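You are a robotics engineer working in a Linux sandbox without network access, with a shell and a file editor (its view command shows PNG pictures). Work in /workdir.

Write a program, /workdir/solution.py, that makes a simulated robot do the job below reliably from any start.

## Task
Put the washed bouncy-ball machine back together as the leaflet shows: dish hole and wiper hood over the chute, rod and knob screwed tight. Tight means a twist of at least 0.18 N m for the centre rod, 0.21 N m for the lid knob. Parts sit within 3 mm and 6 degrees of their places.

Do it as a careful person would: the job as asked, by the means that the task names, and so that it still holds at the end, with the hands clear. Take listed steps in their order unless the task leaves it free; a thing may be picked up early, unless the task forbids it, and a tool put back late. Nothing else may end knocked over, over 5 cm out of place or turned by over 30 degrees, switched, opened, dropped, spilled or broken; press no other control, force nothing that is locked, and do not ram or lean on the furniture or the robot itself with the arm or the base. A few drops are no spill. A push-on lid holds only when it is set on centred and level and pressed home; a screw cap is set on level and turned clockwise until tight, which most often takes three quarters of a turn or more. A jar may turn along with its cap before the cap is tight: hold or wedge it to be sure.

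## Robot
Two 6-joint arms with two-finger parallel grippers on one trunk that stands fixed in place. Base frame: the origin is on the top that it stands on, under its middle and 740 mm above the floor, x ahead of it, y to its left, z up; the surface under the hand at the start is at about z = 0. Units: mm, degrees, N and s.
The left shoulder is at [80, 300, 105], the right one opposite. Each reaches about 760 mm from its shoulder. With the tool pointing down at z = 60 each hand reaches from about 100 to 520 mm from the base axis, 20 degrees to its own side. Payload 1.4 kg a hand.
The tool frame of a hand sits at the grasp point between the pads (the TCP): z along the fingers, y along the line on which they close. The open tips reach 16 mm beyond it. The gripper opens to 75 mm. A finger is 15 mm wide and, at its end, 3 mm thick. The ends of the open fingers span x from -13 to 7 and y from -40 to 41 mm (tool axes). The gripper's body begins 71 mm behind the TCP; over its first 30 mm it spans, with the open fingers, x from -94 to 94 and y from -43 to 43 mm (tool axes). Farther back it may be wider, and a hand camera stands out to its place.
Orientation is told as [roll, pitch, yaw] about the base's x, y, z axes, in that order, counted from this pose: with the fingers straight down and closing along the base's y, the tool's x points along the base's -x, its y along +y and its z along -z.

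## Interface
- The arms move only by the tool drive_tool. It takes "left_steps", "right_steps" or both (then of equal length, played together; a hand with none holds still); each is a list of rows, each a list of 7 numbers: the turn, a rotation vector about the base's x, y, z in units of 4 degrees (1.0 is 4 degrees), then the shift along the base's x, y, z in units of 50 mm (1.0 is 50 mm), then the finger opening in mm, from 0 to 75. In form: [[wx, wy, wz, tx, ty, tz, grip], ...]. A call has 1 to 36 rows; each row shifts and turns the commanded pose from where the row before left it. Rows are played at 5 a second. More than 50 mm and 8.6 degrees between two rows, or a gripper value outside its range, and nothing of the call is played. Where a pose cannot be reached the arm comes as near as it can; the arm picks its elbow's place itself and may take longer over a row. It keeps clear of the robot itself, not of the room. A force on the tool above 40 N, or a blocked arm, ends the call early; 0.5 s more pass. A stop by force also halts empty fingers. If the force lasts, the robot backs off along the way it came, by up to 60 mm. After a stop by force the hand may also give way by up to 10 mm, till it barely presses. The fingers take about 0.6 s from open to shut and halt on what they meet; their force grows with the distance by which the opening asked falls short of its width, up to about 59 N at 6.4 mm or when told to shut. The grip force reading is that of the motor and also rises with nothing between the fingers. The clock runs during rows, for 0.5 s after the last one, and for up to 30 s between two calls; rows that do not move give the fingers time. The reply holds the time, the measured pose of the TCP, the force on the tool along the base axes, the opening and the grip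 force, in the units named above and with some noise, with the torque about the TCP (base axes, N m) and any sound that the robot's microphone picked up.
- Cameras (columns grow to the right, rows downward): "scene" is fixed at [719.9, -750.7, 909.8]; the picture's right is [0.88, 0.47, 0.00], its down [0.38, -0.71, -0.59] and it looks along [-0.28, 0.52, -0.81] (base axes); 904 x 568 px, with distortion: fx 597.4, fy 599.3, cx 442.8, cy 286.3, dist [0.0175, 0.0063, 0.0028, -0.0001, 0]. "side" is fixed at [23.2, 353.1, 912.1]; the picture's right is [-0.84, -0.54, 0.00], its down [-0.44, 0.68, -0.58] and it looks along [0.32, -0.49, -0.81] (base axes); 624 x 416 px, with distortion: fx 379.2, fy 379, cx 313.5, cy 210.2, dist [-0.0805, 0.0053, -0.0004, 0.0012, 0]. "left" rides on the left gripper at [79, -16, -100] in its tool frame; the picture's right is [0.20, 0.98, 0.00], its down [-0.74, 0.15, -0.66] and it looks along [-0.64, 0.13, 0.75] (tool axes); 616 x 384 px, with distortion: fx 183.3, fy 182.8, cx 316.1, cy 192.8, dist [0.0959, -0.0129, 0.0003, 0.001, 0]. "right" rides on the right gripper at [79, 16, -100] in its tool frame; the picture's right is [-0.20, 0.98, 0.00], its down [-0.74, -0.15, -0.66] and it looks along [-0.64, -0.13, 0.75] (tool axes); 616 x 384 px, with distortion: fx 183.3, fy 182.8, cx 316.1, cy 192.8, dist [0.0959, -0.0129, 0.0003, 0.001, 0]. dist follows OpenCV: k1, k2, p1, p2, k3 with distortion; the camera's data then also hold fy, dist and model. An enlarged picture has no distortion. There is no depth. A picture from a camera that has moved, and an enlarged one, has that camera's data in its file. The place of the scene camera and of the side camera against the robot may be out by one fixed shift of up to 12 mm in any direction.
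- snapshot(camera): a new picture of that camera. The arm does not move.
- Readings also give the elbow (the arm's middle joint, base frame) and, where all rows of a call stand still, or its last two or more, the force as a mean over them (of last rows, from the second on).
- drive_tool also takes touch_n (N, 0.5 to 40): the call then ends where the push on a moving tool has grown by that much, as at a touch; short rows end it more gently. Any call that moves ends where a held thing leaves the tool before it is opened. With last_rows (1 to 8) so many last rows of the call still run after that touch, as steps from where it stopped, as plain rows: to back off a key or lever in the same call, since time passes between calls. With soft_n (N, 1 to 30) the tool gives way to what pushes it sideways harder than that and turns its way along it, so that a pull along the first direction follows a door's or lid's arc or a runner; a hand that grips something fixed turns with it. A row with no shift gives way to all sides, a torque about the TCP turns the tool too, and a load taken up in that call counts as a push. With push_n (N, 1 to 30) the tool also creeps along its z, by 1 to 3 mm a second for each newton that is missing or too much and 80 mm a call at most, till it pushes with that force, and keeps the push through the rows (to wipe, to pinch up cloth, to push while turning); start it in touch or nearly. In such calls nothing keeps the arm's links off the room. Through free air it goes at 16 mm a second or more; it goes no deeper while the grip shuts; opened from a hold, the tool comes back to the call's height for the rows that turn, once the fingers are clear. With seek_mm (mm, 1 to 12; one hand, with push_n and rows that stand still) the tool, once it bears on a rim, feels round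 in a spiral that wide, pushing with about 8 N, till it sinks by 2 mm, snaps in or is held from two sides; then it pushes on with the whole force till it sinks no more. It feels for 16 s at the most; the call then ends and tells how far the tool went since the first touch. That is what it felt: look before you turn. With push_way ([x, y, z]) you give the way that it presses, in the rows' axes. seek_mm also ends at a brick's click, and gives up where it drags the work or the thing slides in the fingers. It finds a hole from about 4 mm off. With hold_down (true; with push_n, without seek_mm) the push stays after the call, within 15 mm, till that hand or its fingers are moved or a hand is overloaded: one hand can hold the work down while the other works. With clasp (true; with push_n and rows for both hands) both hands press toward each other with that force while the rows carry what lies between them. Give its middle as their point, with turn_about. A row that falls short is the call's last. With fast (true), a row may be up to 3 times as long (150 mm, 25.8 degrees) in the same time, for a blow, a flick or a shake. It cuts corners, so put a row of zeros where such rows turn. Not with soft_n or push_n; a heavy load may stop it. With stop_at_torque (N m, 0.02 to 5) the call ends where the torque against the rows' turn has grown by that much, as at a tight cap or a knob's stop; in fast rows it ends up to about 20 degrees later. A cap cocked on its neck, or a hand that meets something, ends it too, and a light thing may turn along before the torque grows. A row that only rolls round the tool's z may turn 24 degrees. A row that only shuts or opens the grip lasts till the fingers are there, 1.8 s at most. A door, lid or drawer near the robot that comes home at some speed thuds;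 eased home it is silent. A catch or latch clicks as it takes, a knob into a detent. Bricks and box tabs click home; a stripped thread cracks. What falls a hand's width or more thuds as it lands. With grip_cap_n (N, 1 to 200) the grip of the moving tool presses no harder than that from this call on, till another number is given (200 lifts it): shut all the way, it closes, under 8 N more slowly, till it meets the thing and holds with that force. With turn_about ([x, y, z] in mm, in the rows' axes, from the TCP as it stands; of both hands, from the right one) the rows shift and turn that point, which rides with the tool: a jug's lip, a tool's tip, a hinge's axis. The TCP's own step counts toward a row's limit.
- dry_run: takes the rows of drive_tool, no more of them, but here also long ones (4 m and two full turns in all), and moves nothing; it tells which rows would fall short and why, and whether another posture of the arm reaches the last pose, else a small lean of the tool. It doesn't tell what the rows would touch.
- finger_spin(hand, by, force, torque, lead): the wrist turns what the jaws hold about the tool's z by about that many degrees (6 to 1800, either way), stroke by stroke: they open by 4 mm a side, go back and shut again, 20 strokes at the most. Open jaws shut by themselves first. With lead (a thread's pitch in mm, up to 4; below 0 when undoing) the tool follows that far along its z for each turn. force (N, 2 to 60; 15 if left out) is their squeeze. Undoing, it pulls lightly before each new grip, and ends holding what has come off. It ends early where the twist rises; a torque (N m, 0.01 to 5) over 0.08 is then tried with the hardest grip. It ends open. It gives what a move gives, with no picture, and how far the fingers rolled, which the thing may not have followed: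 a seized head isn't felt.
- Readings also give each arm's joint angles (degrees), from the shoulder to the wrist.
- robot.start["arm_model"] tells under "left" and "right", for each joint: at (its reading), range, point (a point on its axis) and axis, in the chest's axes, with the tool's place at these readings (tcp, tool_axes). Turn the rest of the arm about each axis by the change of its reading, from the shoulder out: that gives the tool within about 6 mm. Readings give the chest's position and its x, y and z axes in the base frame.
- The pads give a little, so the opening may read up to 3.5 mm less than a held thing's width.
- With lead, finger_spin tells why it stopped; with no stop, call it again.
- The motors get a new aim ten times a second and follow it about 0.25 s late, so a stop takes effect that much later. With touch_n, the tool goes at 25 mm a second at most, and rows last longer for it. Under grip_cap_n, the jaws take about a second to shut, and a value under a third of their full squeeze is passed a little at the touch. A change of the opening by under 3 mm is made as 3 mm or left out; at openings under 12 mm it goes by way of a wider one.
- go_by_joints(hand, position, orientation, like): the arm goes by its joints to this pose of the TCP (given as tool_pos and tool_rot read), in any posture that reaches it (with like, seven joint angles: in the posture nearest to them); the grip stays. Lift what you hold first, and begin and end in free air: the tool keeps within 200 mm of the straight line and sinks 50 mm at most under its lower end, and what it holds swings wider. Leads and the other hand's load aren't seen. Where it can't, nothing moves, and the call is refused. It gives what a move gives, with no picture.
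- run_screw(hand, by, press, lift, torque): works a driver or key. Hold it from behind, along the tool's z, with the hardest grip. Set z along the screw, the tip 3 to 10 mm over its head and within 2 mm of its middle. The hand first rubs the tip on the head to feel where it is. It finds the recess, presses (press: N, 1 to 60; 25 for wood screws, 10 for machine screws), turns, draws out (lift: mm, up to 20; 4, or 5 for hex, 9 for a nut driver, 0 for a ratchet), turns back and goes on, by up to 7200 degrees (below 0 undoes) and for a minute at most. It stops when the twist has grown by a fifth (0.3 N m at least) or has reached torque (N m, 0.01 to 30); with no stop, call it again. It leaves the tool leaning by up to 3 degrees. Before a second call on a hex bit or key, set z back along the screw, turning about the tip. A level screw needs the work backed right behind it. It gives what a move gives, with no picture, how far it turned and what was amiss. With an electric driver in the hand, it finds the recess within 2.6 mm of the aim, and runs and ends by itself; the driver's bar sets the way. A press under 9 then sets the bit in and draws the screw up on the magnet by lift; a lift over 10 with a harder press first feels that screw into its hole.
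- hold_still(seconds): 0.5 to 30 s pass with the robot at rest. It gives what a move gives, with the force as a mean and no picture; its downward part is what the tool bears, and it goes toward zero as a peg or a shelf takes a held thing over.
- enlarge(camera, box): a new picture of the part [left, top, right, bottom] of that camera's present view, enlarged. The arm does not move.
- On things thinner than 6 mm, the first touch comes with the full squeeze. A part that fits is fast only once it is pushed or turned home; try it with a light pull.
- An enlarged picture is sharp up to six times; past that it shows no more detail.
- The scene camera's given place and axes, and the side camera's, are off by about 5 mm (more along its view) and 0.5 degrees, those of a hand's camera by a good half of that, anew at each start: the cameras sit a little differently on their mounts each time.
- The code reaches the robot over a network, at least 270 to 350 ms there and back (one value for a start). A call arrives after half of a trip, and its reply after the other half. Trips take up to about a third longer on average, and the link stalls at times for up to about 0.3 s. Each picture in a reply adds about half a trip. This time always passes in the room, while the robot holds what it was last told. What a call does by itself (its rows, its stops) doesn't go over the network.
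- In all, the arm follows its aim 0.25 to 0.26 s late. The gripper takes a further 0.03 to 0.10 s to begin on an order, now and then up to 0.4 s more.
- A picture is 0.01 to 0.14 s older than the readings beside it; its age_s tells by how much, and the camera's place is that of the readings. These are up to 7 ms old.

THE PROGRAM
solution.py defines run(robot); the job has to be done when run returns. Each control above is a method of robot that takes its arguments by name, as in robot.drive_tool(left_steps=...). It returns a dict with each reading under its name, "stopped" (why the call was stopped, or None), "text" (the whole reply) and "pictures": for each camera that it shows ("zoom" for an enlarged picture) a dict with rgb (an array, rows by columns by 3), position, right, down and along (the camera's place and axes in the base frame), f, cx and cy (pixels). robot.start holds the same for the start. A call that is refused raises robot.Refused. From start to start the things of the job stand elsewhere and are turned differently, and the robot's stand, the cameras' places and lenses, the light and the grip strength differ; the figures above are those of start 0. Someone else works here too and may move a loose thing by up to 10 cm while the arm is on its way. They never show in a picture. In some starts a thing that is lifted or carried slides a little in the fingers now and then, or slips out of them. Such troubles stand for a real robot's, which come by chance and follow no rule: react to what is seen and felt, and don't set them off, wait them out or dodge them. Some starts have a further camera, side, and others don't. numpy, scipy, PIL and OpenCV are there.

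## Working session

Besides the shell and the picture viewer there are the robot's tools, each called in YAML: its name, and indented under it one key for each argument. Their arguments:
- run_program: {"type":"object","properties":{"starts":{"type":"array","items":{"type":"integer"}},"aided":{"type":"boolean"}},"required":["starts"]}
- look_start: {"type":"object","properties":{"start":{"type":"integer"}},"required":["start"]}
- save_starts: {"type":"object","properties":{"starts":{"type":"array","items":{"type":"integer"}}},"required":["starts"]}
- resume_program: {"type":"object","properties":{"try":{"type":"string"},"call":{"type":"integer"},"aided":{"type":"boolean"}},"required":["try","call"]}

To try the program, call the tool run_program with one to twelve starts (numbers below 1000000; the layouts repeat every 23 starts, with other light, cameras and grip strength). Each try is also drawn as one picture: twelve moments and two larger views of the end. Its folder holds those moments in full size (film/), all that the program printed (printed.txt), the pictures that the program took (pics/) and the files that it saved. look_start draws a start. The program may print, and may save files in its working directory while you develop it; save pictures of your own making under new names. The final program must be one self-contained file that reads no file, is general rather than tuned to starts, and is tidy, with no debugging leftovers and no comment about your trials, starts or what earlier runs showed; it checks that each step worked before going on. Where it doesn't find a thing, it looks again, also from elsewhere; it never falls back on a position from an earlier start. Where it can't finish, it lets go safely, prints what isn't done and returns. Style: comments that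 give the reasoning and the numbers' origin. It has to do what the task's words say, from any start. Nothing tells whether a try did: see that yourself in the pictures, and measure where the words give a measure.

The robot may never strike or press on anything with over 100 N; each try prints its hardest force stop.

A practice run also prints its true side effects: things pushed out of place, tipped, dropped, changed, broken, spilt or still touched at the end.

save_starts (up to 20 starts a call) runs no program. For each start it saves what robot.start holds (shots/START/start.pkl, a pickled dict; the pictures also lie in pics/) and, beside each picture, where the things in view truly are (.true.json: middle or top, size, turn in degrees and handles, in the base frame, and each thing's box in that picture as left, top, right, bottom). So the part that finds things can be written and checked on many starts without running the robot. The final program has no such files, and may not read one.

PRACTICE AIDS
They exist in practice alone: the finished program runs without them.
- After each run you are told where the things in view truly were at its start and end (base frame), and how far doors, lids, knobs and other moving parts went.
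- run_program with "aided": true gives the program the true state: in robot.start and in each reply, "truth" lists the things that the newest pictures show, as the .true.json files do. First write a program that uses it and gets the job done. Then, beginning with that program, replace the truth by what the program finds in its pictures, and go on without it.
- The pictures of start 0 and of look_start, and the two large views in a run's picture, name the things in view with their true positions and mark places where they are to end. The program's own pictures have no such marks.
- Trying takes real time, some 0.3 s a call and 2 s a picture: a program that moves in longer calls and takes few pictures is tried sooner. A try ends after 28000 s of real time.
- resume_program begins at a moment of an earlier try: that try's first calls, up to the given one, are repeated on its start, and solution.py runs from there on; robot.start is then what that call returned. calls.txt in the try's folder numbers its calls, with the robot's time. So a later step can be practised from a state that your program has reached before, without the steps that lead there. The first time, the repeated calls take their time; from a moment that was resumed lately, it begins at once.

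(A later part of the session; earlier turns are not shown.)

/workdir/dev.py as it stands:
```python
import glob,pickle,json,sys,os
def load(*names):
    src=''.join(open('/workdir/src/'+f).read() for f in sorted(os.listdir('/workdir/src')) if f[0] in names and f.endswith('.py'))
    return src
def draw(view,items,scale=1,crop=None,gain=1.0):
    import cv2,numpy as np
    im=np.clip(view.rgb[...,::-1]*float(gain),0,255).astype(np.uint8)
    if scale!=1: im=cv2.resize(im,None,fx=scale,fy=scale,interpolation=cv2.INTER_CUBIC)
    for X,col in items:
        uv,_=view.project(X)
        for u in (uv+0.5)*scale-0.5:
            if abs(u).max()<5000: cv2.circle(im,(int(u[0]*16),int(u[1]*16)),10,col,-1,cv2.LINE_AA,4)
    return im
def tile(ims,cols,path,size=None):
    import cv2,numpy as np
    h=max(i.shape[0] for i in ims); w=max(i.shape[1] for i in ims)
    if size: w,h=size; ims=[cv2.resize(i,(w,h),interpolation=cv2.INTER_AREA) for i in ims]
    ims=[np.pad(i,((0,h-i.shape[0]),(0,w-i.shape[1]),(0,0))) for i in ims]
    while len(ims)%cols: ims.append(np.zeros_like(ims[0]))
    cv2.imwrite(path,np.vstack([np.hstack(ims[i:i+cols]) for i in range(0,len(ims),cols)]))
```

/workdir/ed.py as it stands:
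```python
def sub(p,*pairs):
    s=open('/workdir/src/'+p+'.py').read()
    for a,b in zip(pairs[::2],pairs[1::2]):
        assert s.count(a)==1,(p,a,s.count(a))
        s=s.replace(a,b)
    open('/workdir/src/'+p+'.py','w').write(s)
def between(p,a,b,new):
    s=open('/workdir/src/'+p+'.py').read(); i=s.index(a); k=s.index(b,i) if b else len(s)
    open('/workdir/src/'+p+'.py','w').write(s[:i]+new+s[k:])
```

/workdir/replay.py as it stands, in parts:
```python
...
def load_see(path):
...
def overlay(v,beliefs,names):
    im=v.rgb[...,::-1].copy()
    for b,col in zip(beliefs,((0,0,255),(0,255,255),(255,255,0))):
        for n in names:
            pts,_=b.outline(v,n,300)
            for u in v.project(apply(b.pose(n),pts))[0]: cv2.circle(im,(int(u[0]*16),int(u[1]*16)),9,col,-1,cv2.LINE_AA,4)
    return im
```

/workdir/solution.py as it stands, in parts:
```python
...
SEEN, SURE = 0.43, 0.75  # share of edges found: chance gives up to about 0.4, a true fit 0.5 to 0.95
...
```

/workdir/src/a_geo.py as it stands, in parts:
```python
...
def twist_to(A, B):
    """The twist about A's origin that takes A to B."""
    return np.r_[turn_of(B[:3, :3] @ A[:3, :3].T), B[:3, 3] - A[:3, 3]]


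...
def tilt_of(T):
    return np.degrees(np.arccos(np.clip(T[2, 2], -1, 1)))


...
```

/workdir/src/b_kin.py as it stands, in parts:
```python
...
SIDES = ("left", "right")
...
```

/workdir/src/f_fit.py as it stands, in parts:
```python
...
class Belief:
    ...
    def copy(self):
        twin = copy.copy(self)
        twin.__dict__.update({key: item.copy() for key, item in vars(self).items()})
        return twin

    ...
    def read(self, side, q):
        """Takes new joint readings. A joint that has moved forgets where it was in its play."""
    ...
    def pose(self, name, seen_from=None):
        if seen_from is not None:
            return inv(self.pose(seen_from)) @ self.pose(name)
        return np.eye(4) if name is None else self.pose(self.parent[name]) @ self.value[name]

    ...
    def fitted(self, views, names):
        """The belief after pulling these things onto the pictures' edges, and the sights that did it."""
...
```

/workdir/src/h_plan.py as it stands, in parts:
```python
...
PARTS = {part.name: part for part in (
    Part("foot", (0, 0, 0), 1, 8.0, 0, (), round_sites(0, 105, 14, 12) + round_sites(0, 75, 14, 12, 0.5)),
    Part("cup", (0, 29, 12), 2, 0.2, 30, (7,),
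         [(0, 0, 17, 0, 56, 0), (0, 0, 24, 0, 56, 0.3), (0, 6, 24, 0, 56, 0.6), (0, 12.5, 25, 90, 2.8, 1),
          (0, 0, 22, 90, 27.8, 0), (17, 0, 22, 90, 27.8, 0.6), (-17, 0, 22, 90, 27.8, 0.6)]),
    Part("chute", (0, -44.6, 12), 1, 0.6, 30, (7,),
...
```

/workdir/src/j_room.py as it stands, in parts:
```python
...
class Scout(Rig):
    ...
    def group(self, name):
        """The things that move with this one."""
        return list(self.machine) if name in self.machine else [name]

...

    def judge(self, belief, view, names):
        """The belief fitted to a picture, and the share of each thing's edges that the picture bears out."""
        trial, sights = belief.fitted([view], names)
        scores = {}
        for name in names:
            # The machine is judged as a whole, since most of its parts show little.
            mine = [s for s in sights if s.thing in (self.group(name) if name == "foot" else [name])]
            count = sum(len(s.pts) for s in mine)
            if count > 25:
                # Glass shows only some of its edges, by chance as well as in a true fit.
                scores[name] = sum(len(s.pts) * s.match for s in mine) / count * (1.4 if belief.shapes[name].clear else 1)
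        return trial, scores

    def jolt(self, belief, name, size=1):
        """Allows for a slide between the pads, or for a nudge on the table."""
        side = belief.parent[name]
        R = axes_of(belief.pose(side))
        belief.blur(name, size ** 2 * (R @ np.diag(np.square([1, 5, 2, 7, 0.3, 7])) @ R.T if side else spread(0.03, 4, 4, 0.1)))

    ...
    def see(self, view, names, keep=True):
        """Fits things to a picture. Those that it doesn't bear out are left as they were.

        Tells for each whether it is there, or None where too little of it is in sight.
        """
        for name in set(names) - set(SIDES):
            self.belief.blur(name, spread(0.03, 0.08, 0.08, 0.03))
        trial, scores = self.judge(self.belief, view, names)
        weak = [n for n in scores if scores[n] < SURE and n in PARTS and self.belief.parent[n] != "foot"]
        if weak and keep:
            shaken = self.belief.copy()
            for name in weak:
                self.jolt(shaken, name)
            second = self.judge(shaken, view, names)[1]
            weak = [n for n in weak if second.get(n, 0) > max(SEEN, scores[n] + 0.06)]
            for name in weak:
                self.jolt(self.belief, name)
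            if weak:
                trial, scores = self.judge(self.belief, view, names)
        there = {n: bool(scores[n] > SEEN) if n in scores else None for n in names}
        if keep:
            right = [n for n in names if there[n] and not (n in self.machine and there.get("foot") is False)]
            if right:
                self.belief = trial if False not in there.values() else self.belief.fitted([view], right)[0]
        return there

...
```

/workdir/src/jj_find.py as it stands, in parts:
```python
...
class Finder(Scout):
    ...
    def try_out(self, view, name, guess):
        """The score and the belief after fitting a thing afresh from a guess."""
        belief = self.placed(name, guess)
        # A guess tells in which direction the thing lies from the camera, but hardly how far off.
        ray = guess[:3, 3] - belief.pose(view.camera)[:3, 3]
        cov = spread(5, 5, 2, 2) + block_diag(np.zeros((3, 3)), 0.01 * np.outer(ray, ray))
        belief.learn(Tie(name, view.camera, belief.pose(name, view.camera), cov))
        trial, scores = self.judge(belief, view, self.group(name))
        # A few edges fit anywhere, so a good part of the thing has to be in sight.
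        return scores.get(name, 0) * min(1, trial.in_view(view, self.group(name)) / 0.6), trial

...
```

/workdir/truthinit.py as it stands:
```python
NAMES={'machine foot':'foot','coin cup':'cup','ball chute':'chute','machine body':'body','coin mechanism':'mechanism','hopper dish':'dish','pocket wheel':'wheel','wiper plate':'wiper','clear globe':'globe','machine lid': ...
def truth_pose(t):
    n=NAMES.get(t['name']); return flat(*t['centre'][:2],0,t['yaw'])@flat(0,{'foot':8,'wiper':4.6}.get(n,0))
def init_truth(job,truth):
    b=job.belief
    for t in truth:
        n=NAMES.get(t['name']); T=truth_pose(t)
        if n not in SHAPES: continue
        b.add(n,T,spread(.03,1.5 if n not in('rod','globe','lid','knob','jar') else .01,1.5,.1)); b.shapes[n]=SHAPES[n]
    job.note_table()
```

```bash
cd /workdir; cat src/f_fit.py src/e_view.py
```

```text
# ---------------------------------------------------------------- where everything is

def spread(tilt, yaw, xy, z):
    """Covariance of a twist, from standard deviations in degrees and mm."""
    return np.diag(np.square([tilt, tilt, yaw, xy, xy, z]))


def lever(d):
    """Maps a twist about a point to the same motion about that point plus d."""
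    A = np.eye(6)
    A[3:, :3] = np.radians(np.cross(np.eye(3), d)).T
    return A


def axes_of(T):
    return np.kron(np.eye(2), T[:3, :3])


class Sight:
    """One thing in one picture: the model's edge samples and the picture's edges near them."""

    def __init__(self, view, thing):
        self.view, self.thing, self.other = view, thing, view.camera
        self.pts, self.match = np.zeros((0, 3)), 0.0

    def search(self, belief, reach):
        self.pts, self.normal = belief.outline(self.view, self.thing)
        if len(self.pts) < 12:
            self.pts = self.pts[:0]
            return
        self.uv, depth = self.view.project(apply(belief.pose(self.thing), self.pts))
        self.px = self.view.f / np.median(depth)
        self.offsets, self.strength = self.view.edges_across(self.uv, self.normal, int(reach * self.px) + 3)

    def rows(self, belief, width):
        """Weighted misses and their change with a twist of the thing. width: tolerance in mm."""
        if len(self.pts) == 0:
            return np.zeros((0, 6)), np.zeros(0)
        view, T = self.view, belief.pose(self.thing)
        view.T = belief.pose(view.camera)
        X = apply(T, self.pts)
        miss = self.offsets - ((view.project(X)[0] - self.uv) * self.normal).sum(1)[:, None]
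        near = self.strength * np.exp(-0.5 * (miss / max(width * self.px, 0.9)) ** 2)
        total = near.sum(1)
        miss = (near * miss).sum(1) / (total + 1e-9)
        self.match = float(near.max(1).mean())
        J = view.rates(X, self.normal, T[:3, 3])
        # Errors of the model and of the edges run along whole edges, so many samples count as few.
        sigma = np.hypot(max(0.15, 0.4 * width) * self.px, 0.35) * np.sqrt(max(1.0, len(X) / 40))
        scale = np.sqrt(total / (total + 0.15)) / sigma
        return J * scale[:, None], miss * scale


class Tie:
    """A thing lies at T in the frame of another (or of the base), give or take cov (base axes)."""

    def __init__(self, thing, other, T, cov=None, weight=None):
        self.thing, self.other, self.T = thing, other, T
        self.weight = np.linalg.inv(np.linalg.cholesky(cov)) if weight is None else weight

    def rows(self, belief, width):
        return self.weight, self.weight @ twist_to(belief.pose(self.thing), belief.pose(self.other) @ self.T)


PLAY = 0.13  # degrees by which a joint's play shifts it, depending on how it last moved


class Belief:
    """Poses of arms, cameras and things with one joint covariance: an iterated Kalman filter.

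    Each pose hangs on a parent (a hand, the foot, or None for the base). An arm is known by its
    base's pose and its joints' offsets, sag and play, so each picture from a hand teaches it too.
    """

    def __init__(self):
        self.value, self.parent, self.at, self.shapes, self.q = {}, {}, {}, {}, {}
        self.P = np.zeros((0, 0))
        for side in SIDES:
            # Spreads as found by comparing hand pictures of known things with the joint readings.
            self.add(side + " base", pose(p=BASE[side]), spread(1.2, 0.1, 8, 4))
            self.add(side + " offset", np.zeros(6), np.diag(np.square([1.6, 1.6, 1.6, 2, 1.6, 3])))
            self.add(side + " sag", np.zeros(6), np.diag(np.square([0, 0.1, 0.1, 0.4, 0.8, 3])))
            self.add(side + " play", np.zeros(6), np.eye(6) * PLAY ** 2)
            self.parent[side] = side + " base"

    def copy(self):
        twin = copy.copy(self)
        twin.__dict__.update({key: item.copy() for key, item in vars(self).items()})
        return twin

    def add(self, name, value, cov, parent=None):
        """Sets a pose afresh, independent of all else; cov is in the parent's axes."""
        if name not in self.at:
            self.at[name] = slice(len(self.P), len(self.P) + 6)
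            self.P = np.pad(self.P, (0, 6))
        i = self.at[name]
        self.P[i], self.P[:, i] = 0, 0
        self.P[i, i] = cov
        self.value[name], self.parent[name] = value, parent

    def blur(self, name, cov):
        """The thing may have moved by cov (base axes)."""
        R = axes_of(self.pose(self.parent[name]))
        self.P[self.at[name], self.at[name]] += R.T @ cov @ R

    def attach(self, name, parent):
        A = np.eye(len(self.P))
        A[self.at[name]] = axes_of(self.pose(parent)).T @ self.jac(name, parent)
        self.P = A @ self.P @ A.T
        self.value[name], self.parent[name] = self.pose(name, parent), parent

    def read(self, side, q):
        """Takes new joint readings. A joint that has moved forgets where it was in its play."""
        keep, i = np.exp(-np.abs(q - self.q.get(side, q)) / 1.0), self.at[side + " play"]
        self.P[i] *= keep[:, None]
        self.P[:, i] *= keep
        self.P[i, i] += np.diag(1 - keep ** 2) * PLAY ** 2
        self.value[side + " play"] = self.value[side + " play"] * keep
        self.q[side] = q
        self.value[side + " weight"] = gravity(side, q)
        self.refresh()

    def refresh(self):
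        for side, q in self.q.items():
            self.value[side] = pose(p=-BASE[side]) @ chain(side, q + self.linkage(side).offset)[6]

    def linkage(self, side):
        offset, sag, play, weight = (self.value[side + key] for key in (" offset", " sag", " play", " weight"))
        return Linkage(side, self.value[side + " base"] @ pose(p=-BASE[side]), offset + sag * weight + play)

    def pose(self, name, seen_from=None):
        if seen_from is not None:
            return inv(self.pose(seen_from)) @ self.pose(name)
        return np.eye(4) if name is None else self.pose(self.parent[name]) @ self.value[name]

    def jac(self, name, other=None):
        """How a pose twists (base axes) with the unknowns, by itself or against another."""
        J, origin = np.zeros((6, len(self.P))), self.pose(name)[:3, 3]
        for link, sign in ((name, 1), (other, -1)):
            while link is not None:
                part = sign * lever(origin - self.pose(link)[:3, 3]) @ axes_of(self.pose(self.parent[link]))
                if link in SIDES:
                    part = part @ jacobian(link, self.q[link] + self.linkage(link).offset)
                    for key, scale in ((" offset", 1), (" play", 1), (" sag", self.value[link + " weight"])):
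                        J[:, self.at[link + key]] += part * scale
                else:
                    J[:, self.at[link]] += part
                link = self.parent[link]
        return J

    def cov(self, name, other=None):
        J = self.jac(name, other)
        return J @ self.P @ J.T

    def step(self, prior, facts, width=0.0):
        """One Gauss-Newton step toward the best mix of the prior belief and the facts."""
        if not facts:
            return
        rows = [fact.rows(self, width) for fact in facts]
        J = np.vstack([self.jac(fact.thing, fact.other) for fact in facts])
        H = block_diag(*[A.T @ A for A, _ in rows])
        x = np.concatenate([twist_to(prior.value[n], self.value[n]) if self.value[n].ndim == 2
                            else self.value[n] - prior.value[n] for n in self.at])
        PJ = prior.P @ J.T
        gain = PJ @ np.linalg.inv(np.eye(len(J)) + H @ J @ PJ)
        x = gain @ (np.concatenate([A.T @ miss for A, miss in rows]) + H @ J @ x)
        for n, i in self.at.items():
            self.value[n] = twisted(prior.value[n], x[i]) if self.value[n].ndim == 2 else prior.value[n] + x[i]
        P = prior.P - gain @ H @ PJ.T
        self.P = (P + P.T) / 2
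        self.refresh()

    def learn(self, *facts):
        self.step(self.copy(), facts)

    def outline(self, view, name, most=500):
        view.T = self.pose(view.camera)
        toward = lambda n: apply(self.pose(n), self.shapes[n].middle) - view.T[:3, 3]
        size = lambda n: np.arcsin(min(1.0, self.shapes[n].radius / norm(toward(n))))
        others = [apply(self.pose(n), shape.tris) for n, shape in self.shapes.items() if n != name and not shape.clear
                  and unit(toward(n)) @ unit(toward(name)) > np.cos(size(n) + size(name))]
        return view.outline(self.shapes[name], self.pose(name), others, most)

    def lines(self, view, group):
        """Some 200 edge samples of these things, in the base frame, with their normals in the picture."""
        lines = [(self.pose(n), *self.outline(view, n, 150)) for n in group]
        X, normal = np.vstack([apply(T, pts) for T, pts, _ in lines]), np.vstack([n for *_, n in lines])
        return X[::len(X) // 200 + 1], normal[::len(X) // 200 + 1]

    def in_view(self, view, group):
        """The share of these things that is in the picture and not hidden by anything else."""
        view.T = self.pose(view.camera)
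        X = np.vstack([apply(self.pose(n), cover(self.shapes[n])[:, :3]) for n in group])
        X = X[::len(X) // 150 + 1]
        uv, depth = view.project(X)
        others = [apply(self.pose(n), shape.tris) for n, shape in self.shapes.items() if n not in group and not shape.clear]
        free = ~behind_balls(X, view.T[:3, 3], view.arms) & ~hidden(X, view.T[:3, 3], np.vstack(others))
        return float((view.shows(uv) & (depth > 20) & free).mean())

    def catch(self, view, group):
        """Searches a picture for things that move as one, as far as they may be off: many poses are
        drawn by chance, and the best are varied while the picture's edges are made sharper."""
        X, normal = self.lines(view, group)
        if len(X) < 20:
            return None
        T = self.pose(group[0])
        px = view.f / np.median(view.project(X)[1])
        J = view.rates(X, normal, T[:3, 3]) / (px * np.sqrt(len(X)))
        # The doubt is split into independent ways to move, each with the mm by which it shifts the edges.
        root = np.linalg.cholesky(self.cov(group[0], view.camera) + 1e-6 * np.eye(6))
        _, shift, ways = np.linalg.svd(J @ root, full_matrices=False)
        if shift[0] < 0.6:
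            return None
        ways = ways @ root.T
        rng = np.random.default_rng(0)
        x = 1.5 * rng.normal(size=(int(np.clip(4 * np.prod(1 + 2.5 * shift), 600, 20000)), 6)) * (shift > 0.3)
        for blur in (2.0, 1.4, 1.0, 0.7, 0.5):
            moves = x @ ways
            points = X + moves[:, None, 3:] + np.cross(np.radians(moves[:, None, :3]), X - T[:3, 3])
            score = view.agreement(points, normal, blur * px)
            x = x[np.argsort(0.006 * score.max() * (x * x).sum(1) - score)[:30]]
            best = x[0]
            x = np.vstack([x, np.repeat(x, 25, 0) + rng.normal(size=(750, 6)) * np.minimum(0.5, 0.4 * blur / shift)])
        return Tie(group[0], view.camera, inv(view.T) @ twisted(T, best @ ways), weight=J / 0.5)

    def fitted(self, views, names):
        """The belief after pulling these things onto the pictures' edges, and the sights that did it."""
        trial, hints, groups = self.copy(), [], {}
        for name in names:
            groups.setdefault("foot" if self.parent[name] == "foot" else name, []).append(name)
        for view in views:
            for group in groups.values():
                hint = trial.catch(view, group)
                if hint is not None:
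                    hints.append(hint)
                    trial.step(self, hints)
        sights = [Sight(view, name) for view in views for name in names]
        for widths in ((1.6, 1.3, 1.0, 0.8), (0.6, 0.45, 0.3, 0.3, 0.25, 0.25)):
            for sight in sights:
                sight.search(trial, 2.5 * widths[0])
            for width in widths:
                trial.step(self, sights, width)
        return trial, sights


# ---------------------------------------------------------------- pictures

class View:
    """An enlarged (so undistorted) picture; told is the camera's pose as the robot reports it."""

    def __init__(self, camera, picture):
        self.camera, self.rgb = camera, picture["rgb"]
        self.f, self.centre = picture["f"], np.array([picture["cx"], picture["cy"]], float)
        axes = np.c_[picture["right"], picture["down"], picture["along"]]
        self.told = pose(Rotation.from_matrix(axes).as_matrix(), picture["position"])
        self.T = self.told
        self.size = np.array(self.rgb.shape[1::-1])
        self.arms, self.fields = np.zeros((0, 4)), {}
        # Edges are measured against the brightness round them; the 25 keeps grain in the dark from counting.
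        self.smooth = cv2.GaussianBlur(self.rgb.astype(np.float32) + 25, (0, 0), 0.9)

    def project(self, X):
        x = (np.asarray(X, float) - self.T[:3, 3]) @ self.T[:3, :3]
        depth = np.maximum(x[..., 2], 1.0)
        return x[..., :2] / depth[..., None] * self.f + self.centre, depth

    def ray(self, uv):
        uv = (np.asarray(uv, float) - self.centre) / self.f
        return np.concatenate([uv, np.ones_like(uv[..., :1])], -1) @ self.T[:3, :3].T

    def on_level(self, uv, z):
        d = self.ray(uv)
        return self.T[:3, 3] + d * ((z - self.T[2, 3]) / np.minimum(d[..., 2:], -1e-3))

    def rates(self, X, normal, about):
        """How many pixels points move along their normals with a twist about a point."""
        uv, depth = self.project(X)
        g = np.c_[normal * self.f, -(normal * (uv - self.centre)).sum(1)] / depth[:, None] @ self.T[:3, :3].T
        return np.c_[np.radians(np.cross(X - about, g)), g]

    def shows(self, uv, border=3):
        return ((uv > border) & (uv < self.size - 1 - border)).all(-1)

    def outline(self, shape, T, others=(), most=600):
        """Visible edge samples of a shape: their points in its frame and their normals in the picture."""
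        back = inv(T)
        eye = apply(back, self.T[:3, 3])
        pts, tan = shape.edges(eye)
        if len(pts) > 2 * most:
            pick = np.linspace(0, len(pts) - 1, 2 * most).astype(int)
            pts, tan = pts[pick], tan[pick]
        uv, depth = self.project(apply(T, pts))
        along = self.project(apply(T, pts + tan))[0] - uv
        # Edges seen nearly end on have no clear direction.
        keep = self.shows(uv) & (depth > 20) & (np.linalg.norm(along, axis=1) * depth > 0.3 * self.f)
        if not shape.clear:
            keep[keep] = ~hidden(pts[keep], eye, shape.tris)
        keep[keep] = ~behind_balls(apply(T, pts[keep]), self.T[:3, 3], self.arms)
        for tris in others:
            keep[keep] = ~hidden(apply(T, pts[keep]), self.T[:3, 3], tris)
        return pts[keep], unit(along[keep])[:, ::-1] * [1, -1]

    def edges_across(self, uv, normal, reach, count=4):
        """The strongest edges on a line across each sample: their offsets (px) and strengths (0 to 1)."""
        s = np.arange(-reach - 2, reach + 3, dtype=np.float32)
        line = (uv[:, None] + s[:, None] * normal[:, None]).astype(np.float32)
        side = (normal[:, None, ::-1] * [1, -1]).astype(np.float32)
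        level = sum(cv2.remap(self.smooth, line + k * side, None, cv2.INTER_LINEAR, borderMode=cv2.BORDER_REPLICATE)
                    for k in (-4, -2, 0, 2, 4)) / 5
        d = (level[:, 2:] - level[:, :-2]) / 2
        # Grain and soft shadows are mostly grey, so a change of hue counts double.
        grey = d.mean(-1, keepdims=True)
        g = np.sqrt(grey[..., 0] ** 2 + 4 * ((d - grey) ** 2).mean(-1))
        a, b, c = g[:, :-2], g[:, 1:-1], g[:, 2:]
        peak = np.where((b > a) & (b >= c), b, 0) / level[:, 2:-2].mean(-1)
        offset = s[2:-2] + 0.5 * (a - c) / np.minimum(a - 2 * b + c, -1e-6)
        best = np.argsort(-peak, axis=1)[:, :count]
        peak = np.take_along_axis(peak, best, 1) ** 3
        return np.where(peak > 0, np.take_along_axis(offset, best, 1), 0), peak / (peak + FAINT ** 3)

    def directions(self, shrink):
        """Edge directions as unit vectors of the doubled angle, in a picture shrunk that many times."""
        if shrink not in self.fields:
            small = np.log(cv2.resize(self.smooth, None, fx=1 / shrink, fy=1 / shrink, interpolation=cv2.INTER_AREA))
            small = 2 * small - small.mean(-1, keepdims=True)
            gx, gy = (cv2.Scharr(small, cv2.CV_32F, i, 1 - i, scale=1 / 32) for i in (1, 0))
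            J = np.dstack([(gx * gx - gy * gy).mean(-1), 2 * (gx * gy).mean(-1)])
            power = (gx * gx + gy * gy).mean(-1)
            # Measured against the neighbourhood, a strong edge is no wider than a faint one.
            self.fields[shrink] = J / (0.5 * power + cv2.GaussianBlur(power, (0, 0), 1.5) + (1.3 * FAINT) ** 2)[..., None]
        return self.fields[shrink]

    def agreement(self, X, normal, blur):
        """How well sets of points (..., n, 3) lie on edges with these normals, give or take blur pixels."""
        shrink = int(np.clip(blur / 2, 1, 4))
        blur = max(blur / shrink, 0.7)
        field = cv2.GaussianBlur(self.directions(shrink), (0, 0), blur) * np.hypot(1, blur)
        uv = ((self.project(X)[0] + 0.5) / shrink - 0.5).astype(np.float32)
        doubled = np.stack([normal[..., 0] ** 2 - normal[..., 1] ** 2, 2 * normal[..., 0] * normal[..., 1]], -1)
        return np.maximum((cv2.remap(field, uv, None, cv2.INTER_LINEAR) * doubled).sum(-1), -0.1).mean(-1)


FAINT = 0.012  # change of log brightness per pixel at which an edge counts half
```

```bash
cd /workdir; (S='range(0,12)' timeout 560 python3 - < plantest.py > /tmp/p1.txt 2>&1 &) ; S='range(12,23)' timeout 560 python3 - < plantest.py > /tmp/p2.txt 2>&1; sleep 5; cat /tmp/p1.txt /tmp/p2.txt
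```

```text
 0 FOOT r20 by 42/118 to [ 300. -150.    0.] cu:r10/5>l44 ch:r36 bo:r44 me:r20 di:r28 wh:r28 wi:r28 ro:r44[90] gl:r52 li:r44 kn:r44[90] =20 119s
 1 FOOT r-10 by 62/-152 to [240. -42.   0.] cu:l-10 ch:r44 bo:l36 me:r60 di:l36 wh:l28 wi:r44 ro:l36[90] gl:r52 li:r44 kn:r44[90] =21 142s
 2 cu:l36/9>l-30 ch:l44/6 bo:l44 me:l20 di:l10/5>l28 wh:r28 wi:r0/6>r36 ro:r36[120] gl:r52 li:r44 kn:r44[90] =35 125s
 3 cu:r44 ch:l10/11>l20/6 bo:l60 me:l-10/7>l44 di:l28 wh:l28 wi:r0/6>l28 ro:l44[120] gl:r68/5 li:l44 kn:l44[90] =41 144s
 4 cu:r-10 ch:r-10 bo:l20/6>r36 me:r20 di:r28 wh:r28 wi:r28 ro:r36[90] gl:r52 li:r44 kn:r44[90] =23 6s
 5 cu:r-10 ch:l36 bo:l60 me:r28 di:r28 wh:r28 wi:r36 ro:r36[120] gl:r52 li:r44 kn:r44[120] =18 4s
 6 cu:l0/5 ch:l36 bo:l10/6>l44 me:r28 di:l28 wh:r0/5>r36 wi:l44 ro:r36[120] gl:r60 li:r52 kn:l44[90] =31 17s
12 FOOT r20 by 21/-120 to [324. -90. 150.] cu:r44 ch:l-10 bo:l68 me:l10/5>l28 di:l36 wh:r28 wi:r28 ro:r36[120] gl:r52 li:r44 kn:r44[90] =22 153s
13 FOOT l-10 by 113/148 to [ 276.  450. -120.] cu:l-10 ch:l36 bo:l44 me:l20 di:l28 wh:l28 wi:l28 ro:l36[90] gl:l52 li:l52 kn:l44[65] =17 45s
14 FOOT l20 by 54/-55 to [336.  66.  30.] cu:l-10 ch:r36 bo:l36 me:l10/6>r28 di:l28 wh:l28 wi:l36 ro:r36[120] gl:r60 li:l52 kn:l44[90] =23 93s
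15 cu:r-10 ch:r0 bo:l20/6>r52 me:r20 di:r28 wh:r36 wi:r36/7 ro:r36[90] gl:r60 li:r44 kn:r44[90] =30 11s
16 cu:l-20 ch:r52/13>l20/6 bo:l44 me:l36 di:l28 wh:r0/5>r28 wi:r28 ro:r36[120] gl:r52 li:r44 kn:r44[90] =31 16s
17 cu:r52 ch:l28/7>l36 bo:l20/6>r44 me:l0/5>l28 di:l28 wh:l28 wi:r44 ro:r36[120] gl:r52 li:r44 kn:l44[90] =32 14s
18 cu:r-10 ch:r-10/7>r44 bo:r44/6>r36 me:l44 di:r44 wh:r28 wi:r28 ro:r36[90] gl:r52 li:r44 kn:r44[65] =31 9s
19 FOOT r20 by 27/-98 to [ 348. -126.    0.] cu:r28/8>l44 ch:r36 bo:l60 me:r20 di:l44 wh:r28 wi:r28 ro:r36[90] gl:r52 li:r44 kn:r44[90] =24 110s
20 cu:l44 ch:r20/6 bo:l44 me:l36 di:r28 wh:r10/5>r28 wi:r28 ro:r36[120] gl:r52 li:r44 kn:r52[90] =28 16s
```

```bash
cd /workdir; cat /tmp/p1.txt | tail -5; grep -n "see\|>>\|!!" runs/022_start43/log.txt | sed -n 1,45p | cut -c1-210; cat replay.py
```

```text
 2 cu:l36/9>l-30 ch:l44/6 bo:l44 me:l20 di:l10/5>l28 wh:r28 wi:r0/6>r36 ro:r36[120] gl:r52 li:r44 kn:r44[90] =35 125s
 3 cu:r44 ch:l10/11>l20/6 bo:l60 me:l-10/7>l44 di:l28 wh:l28 wi:r0/6>l28 ro:l44[120] gl:r68/5 li:l44 kn:l44[90] =41 144s
 4 cu:r-10 ch:r-10 bo:l20/6>r36 me:r20 di:r28 wh:r28 wi:r28 ro:r36[90] gl:r52 li:r44 kn:r44[90] =23 6s
 5 cu:r-10 ch:l36 bo:l60 me:r28 di:r28 wh:r28 wi:r36 ro:r36[120] gl:r52 li:r44 kn:r44[120] =18 4s
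 6 cu:l0/5 ch:l36 bo:l10/6>l44 me:r28 di:l28 wh:r0/5>r36 wi:l44 ro:r36[120] gl:r60 li:r52 kn:l44[90] =31 17s
13: see #75 scene 3.5s glob 0.69/1000 err[-0.6 -0.7  0. ] yaw-0.0 tilt0.0/0.0; whee 0.80/638; cup 0.79/472; foot 0.77/747; chut 0.71/442; lid 0.79/598; rod 0.84/256; leaf 0.74/607; wipe 0.79/477; dish 0.71/559;
14: see #76 side 1.3s glob 0.62/1000 err[-0.7 -0.8  0.1] yaw0.0 tilt0.0/0.0; cup 0.70/472; chut 0.82/442; body 0.77/696; lid 0.85/579; foot 0.67/645; rod 0.71/260; jar 0.53/522; wipe 0.79/297; dish 0.73/550; me
15: see #77 left 0.1s left 0.77/294  
17: see #79 left 2.3s body 0.73/705 err[-0.   1.8  0. ] yaw-0.6 tilt0.0/0.0; jar!! 0.49/527; knob 0.65/164; mech 0.73/424 
19: see #81 left 2.9s glob 0.63/990 err[-0.6 -1.4  0. ] yaw0.0 tilt0.1/0.0; cup 0.61/470; whee 0.74/624; foot 0.74/715; body 0.79/656; rod 0.79/253; chut 0.62/372; jar!! 0.41/527; dish 0.66/463; mech 0.61/458; 
21: see #83 right 0.1s righ 0.69/294  
23: see #85 right 0.7s glob 0.59/840 err[-0.3 -1.   0. ] yaw0.0 tilt0.1/0.0; rod 0.88/256; leaf 0.91/350 
25: see #87 right 1.6s cup 0.74/472 err[-0.3  0.1 -0.1] yaw-1.8 tilt0.0/0.0; chut 0.75/440; rod 0.79/254; body 0.83/574; dish 0.72/494; knob 0.61/165; mech 0.74/348; leaf 0.94/246; wipe 0.96/36; foot 0.79/251; 
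28:>> plan #88 cup
30:>> pick #88 cup
31:>> approach #88 left  cup
33: see #90 left 0.1s cup 0.89/472 err[-0.3  0.1 -0.1] yaw-0.4 tilt0.0/0.0 
34: see #91 left 0.3s jar!! 0.42/499 
36: see #93 left 0.1s cup 0.85/388 err[-0.3  0.2 -0.1] yaw-0.2 tilt0.0/0.0 
38: see #95 left 0.1s cup 0.87/388 err[-0.3  0.2 -0.1] yaw-0.0 tilt0.1/0.0 
40: see #97 left 0.1s cup 0.92/351 err[-0.3  0.2 -0.1] yaw-0.0 tilt0.0/0.0 
42: see #99 left 0.1s cup 0.90/351 err[-0.3  0.2 -0.1] yaw-0.1 tilt0.0/0.0 
45: see #102 left 0.1s cup 0.77/354 err[ 1.8  0.5 -0.5] yaw0.4 tilt4.1/0.0 
46:>> insert #102 cup
47:>> approach #102 left  foot
50: see #105 left 0.2s foot 0.74/254 TRUE [ 35.3  19.7 170.1] yaw -1 tilt 5 (#105) BELIEF [ 36.   18.9 172.7   0.2  -0.6   0.6]
51: see #106 left 0.3s glob 0.48/69; jar!! 0.40/495 
53: see #108 left 0.3s cup 0.83/214; foot 0.57/455 TRUE [-1.3  6.2 31.1] yaw -1 tilt 4 (#108) BELIEF [-2.6  2.1 32.9 -1.4 -1.3  1. ]
56: see #111 left 0.3s cup 0.83/334; foot 0.62/310 TRUE [ 1.   4.4 13.1] yaw 0 tilt 3 (#111) BELIEF [ 0.9  0.9 13.5  0.1  2.1 -0.2]
58: see #113 left 0.2s cup 0.84/206; foot 0.48/295 TRUE [2.2 2.6 9.1] yaw 1 tilt 4 (#113) BELIEF [ 2.2 -1.9  9.8  0.4  0.3 -0.4]
60: see #115 left 0.2s cup 0.84/204; foot 0.52/290 TRUE [1.8 5.5 9.1] yaw 1 tilt 5 (#115) BELIEF [ 1.4  1.5 10.1  0.3  0.4 -0.3]
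62: see #117 left 0.3s cup 0.84/335; foot 0.51/296 TRUE [-0.2  5.3 10.1] yaw 0 tilt 5 (#117) BELIEF [-0.5 -0.5 10.9 -0.4 -0.3  0.1]
65:>> sway #119 cup   
68: see #122 left 0.5s cup 0.83/335; foot 0.52/323 TRUE [ 3.9  4.8 13.1] yaw 1 tilt 5 (#122) BELIEF [ 4.1 -0.9 13.7 -0.3 -0.3 -0.8]
70: see #124 left 0.2s cup 0.81/208; foot 0.55/312 TRUE [ 2.9  4.7 13.1] yaw 1 tilt 5 (#124) BELIEF [ 2.2 -0.3 14.3  0.4 -0.3 -0.1]
72: see #126 left 0.3s cup 0.84/339; foot 0.57/303 TRUE [-0.2  5.3 12.1] yaw 1 tilt 5 (#126) BELIEF [-1.3  0.3 12.8  0.1 -0.2  0.5]
74: see #128 left 0.3s cup 0.82/208; foot 0.50/297 TRUE [-0.2  5.3 10.1] yaw 1 tilt 5 (#128) BELIEF [-0.8 -0.4 11.3 -0.  -0.1  0. ]
77:>> sway #130 cup   
81:>> sway #133 cup   
83:>> sway #134 cup   
85: see #136 left 0.2s cup 0.83/245; foot 0.58/246 TRUE [0.2 2.3 1.1] yaw 1 tilt 5 (#136) BELIEF [-0.3 -4.2  1.4  0.2 -4.5  0.1]
87: see #138 left 0.6s cup 0.79/349; foot 0.60/303 TRUE [ 0.5  8.4 14.1] yaw 0 tilt 1 (#138) BELIEF [ 0.3  6.9 12.3 -1.1  2.4 -0.5]
89: see #140 left 0.3s cup 0.80/349; foot 0.58/302 TRUE [ 0.2  2.3 13.1] yaw 1 tilt 3 (#140) BELIEF [-0.3 -0.6 11.7 -0.2  0.2  0.1]
91: see #142 left 0.3s cup 0.82/349; foot 0.53/281 TRUE [ 2.2  2.6 11.1] yaw 1 tilt 3 (#142) BELIEF [ 1.6  0.1  9.6 -0.2  0.4 -0.2]
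93: see #144 left 0.4s cup 0.82/349; foot 0.59/301 TRUE [ 2.1  3.6 12.1] yaw 2 tilt 3 (#144) BELIEF [ 1.3  0.6 10.8  0.1  0.3  0. ]
95: see #146 left 0.3s cup 0.81/349; foot 0.55/301 TRUE [ 1.2  2.4 13.1] yaw 2 tilt 3 (#146) BELIEF [ 0.4 -0.2 11.5  0.  -0.3  0.1]
100:>> sway #150 cup   
103:>> sway #152 cup   
105: see #154 left 0.2s cup 0.85/249; foot 0.55/246 TRUE [0.5 0.3 1.1] yaw 1 tilt 4 (#154) BELIEF [-0.5 -2.9 -0.4 -0.7 -0.3 -0.8]
107: see #156 left 0.4s cup 0.79/349; foot 0.59/320 TRUE [ 3.2  2.7 16.1] yaw 2 tilt 4 (#156) BELIEF [ 2.6  0.8 14.9  0.5 -0.5 -0.4]
"""Offline: redo saved `see` calls.  from replay import *"""
import dev,pickle,glob,time,os,sys
exec(dev.load(*'abcdefghijklmnop')); exec(open('/workdir/truthinit.py').read())
_s=open('/workdir/dbg.py').read(); exec(_s[_s.index('class _P('):_s.index('def load_state')])
np.set_printoptions(precision=2,suppress=True,linewidth=200)
def load_see(path):
    b,views,names,truth=undumb(pickle.load(open(path,'rb')))
    b.shapes={n:SHAPES.get(n,s) for n,s in b.shapes.items()}
    for s in SIDES:
        w=b.shapes[s].high[1]*2-60; b.shapes[s]=make_fingers(round(w))
    out=[]
    for d in views:
        v=object.__new__(View); v.__dict__.update(d); v.fields={}
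        v.smooth=cv2.GaussianBlur(v.rgb.astype(np.float32)+25,(0,0),0.9); out.append(v)
    return b,out,names,truth
def overlay(v,beliefs,names):
    im=v.rgb[...,::-1].copy()
    for b,col in zip(beliefs,((0,0,255),(0,255,255),(255,255,0))):
        for n in names:
            pts,_=b.outline(v,n,300)
            for u in v.project(apply(b.pose(n),pts))[0]: cv2.circle(im,(int(u[0]*16),int(u[1]*16)),9,col,-1,cv2.LINE_AA,4)
    return im
```

```bash
cd /workdir; cat > /tmp/t.py <<'E'
exec(open('replay.py').read())
ims=[]
for n in (102,108,111,117):
    b,views,names,truth=load_see('runs/022_start43/v/%04d.pkl'%n)
    v=views[0]
    j=object.__new__(Job); j.belief=b; j.machine=['foot']
    t1,s1=j.judge(b,v,names)
    sh=b.copy(); j.jolt(sh,'cup'); t2,s2=j.judge(sh,v,names)
    print(n,s1,s2,twist_to(t1.pose('cup'),t2.pose('cup')), tilt_of(t1.pose('cup')),tilt_of(t2.pose('cup')),truth['cup']['tilt'])
    ims.append(overlay(v,[t1,t2],['cup']))
cv2.imwrite('view/a.png',np.vstack([np.hstack(ims[:2]),np.hstack(ims[2:])]))
E
python3 - < /tmp/t.py; grep -n "cup" src/d_parts.py
```

```text
102 {'cup': 0.7708865858331259} {'cup': 0.7567024061968616} [ 0.19  0.23  0.25  0.01  0.05 -0.05] 4.087005941664115 4.346760661610722 0
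108 {'cup': 0.8328873946304672, 'foot': 0.6030794989545162} {'cup': 0.8489913664962478, 'foot': 0.6316743371349275} [ 0.63  2.93  0.9  -4.02  1.2  -2.42] 1.6069497897365075 1.8433428044216038 4
111 {'cup': 0.8316977569659877, 'foot': 0.615380623114327} {'cup': 0.6542677082879357, 'foot': 0.6149710838989911} [ 0.83 -0.19  0.79 -1.66  0.66 -2.45] 2.1516246055126556 2.3263169142158246 3
117 {'cup': 0.8383322737556869, 'foot': 0.4851928240989369} {'cup': 0.7762336911676427, 'foot': 0.5408802432382009} [ 0.24  0.8   0.64 -4.94  1.2  -1.99] 0.21737564971220685 0.6295693809593291 5
18:    solids += both(lambda s: prism("y", fence(28.6 * s, s, 19), 11.4, 46.6))  # the cup's frame
32:def make_cup():
91:    "foot": make_foot(), "cup": make_cup(), "chute": make_chute(), "body": make_body(),
```

View /workdir/view/a.png

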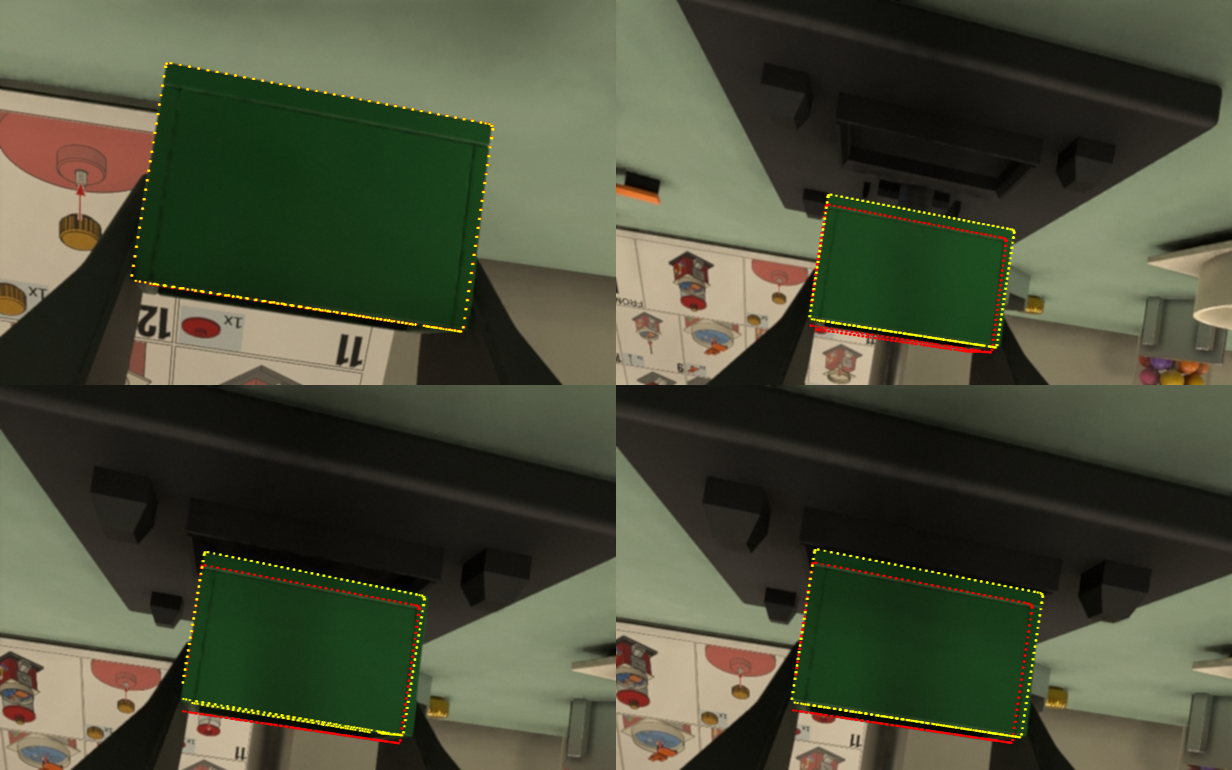

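```bash
cd /workdir; cat ed.py; cat > /tmp/e.py <<'E'
exec(open('ed.py').read())
sub('f_fit', "self.pts, self.match = np.zeros((0, 3)), 0.0", "self.pts, self.match, self.bold = np.zeros((0, 3)), 0.0, 0.0",
 "        self.match = float(near.max(1).mean())\n",
 "        self.match = float(near.max(1).mean())\n        self.bold = float((near / (27 - 26 * self.strength)).max(1).mean())  # edges three times as strong count half\n")
between('j_room', "    def judge(", "    def jolt(", '''    def judge(self, belief, view, names):
        """The belief fitted to a picture, the share of each thing's edges that the picture bears out, and
        a merit for choosing between two fits, in which a bold outline counts for more than a faint seam."""
        trial, sights = belief.fitted([view], names)
        scores, merits = {}, {}
        for name in names:
            # The machine is judged as a whole, since most of its parts show little.
            mine = [s for s in sights if s.thing in (self.group(name) if name == "foot" else [name])]
            count = sum(len(s.pts) for s in mine)
            if count > 25:
                # Glass shows only some of its edges, by chance as well as in a true fit.
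                scores[name] = sum(len(s.pts) * s.match for s in mine) / count * (1.4 if belief.shapes[name].clear else 1)
                merits[name] = scores[name] + sum(len(s.pts) * s.bold for s in mine) / count
        return trial, scores, merits

''')
sub('j_room', '''        trial, scores = self.judge(self.belief, view, names)
        weak = [n for n in scores if scores[n] < SURE and n in PARTS and self.belief.parent[n] != "foot"]
''','''        trial, scores, merits = self.judge(self.belief, view, names)
        parent = self.belief.parent
        weak = [n for n in scores if n in PARTS and (parent[n] in SIDES or parent[n] is None and scores[n] < SURE)]
''','''            second = self.judge(shaken, view, names)[1]
            weak = [n for n in weak if second.get(n, 0) > max(SEEN, scores[n] + 0.06)]
''','''            _, second, better = self.judge(shaken, view, names)
            weak = [n for n in weak if second.get(n, 0) > SEEN and better[n] > merits[n] + 0.1]
''','''                trial, scores = self.judge(self.belief, view, names)
''','''                trial, scores, _ = self.judge(self.belief, view, names)
''')
sub('jj_find', "trial, scores = self.judge(belief, view, self.group(name))", "trial, scores, _ = self.judge(belief, view, self.group(name))")
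E
python3 /tmp/e.py; cat > /tmp/t.py <<'E'
exec(open('replay.py').read())
for n in (102,108,111,117):
    b,views,names,truth=load_see('runs/022_start43/v/%04d.pkl'%n)
    v=views[0]
    j=object.__new__(Job); j.belief=b; j.machine=['foot']
    t1,s1,m1=j.judge(b,v,names)
    sh=b.copy(); j.jolt(sh,'cup'); t2,s2,m2=j.judge(sh,v,names)
    print(n,s1['cup'],s2['cup'],m1['cup'],m2['cup'])
E
python3 - < /tmp/t.py
```

```text
def sub(p,*pairs):
    s=open('/workdir/src/'+p+'.py').read()
    for a,b in zip(pairs[::2],pairs[1::2]):
        assert s.count(a)==1,(p,a,s.count(a))
        s=s.replace(a,b)
    open('/workdir/src/'+p+'.py','w').write(s)
def between(p,a,b,new):
    s=open('/workdir/src/'+p+'.py').read(); i=s.index(a); k=s.index(b,i) if b else len(s)
    open('/workdir/src/'+p+'.py','w').write(s[:i]+new+s[k:])
102 0.7708865858331259 0.7567024061968616 1.5261086253070164 1.4960693774517662
108 0.8328873946304672 0.8489913664962478 1.4699885319372532 1.6887224576728708
111 0.8316977569659877 0.6542677082879357 1.605019831995255 1.2779624364367317
117 0.8383322737556869 0.7762336911676427 1.6163791858950258 1.5420143588141906
```

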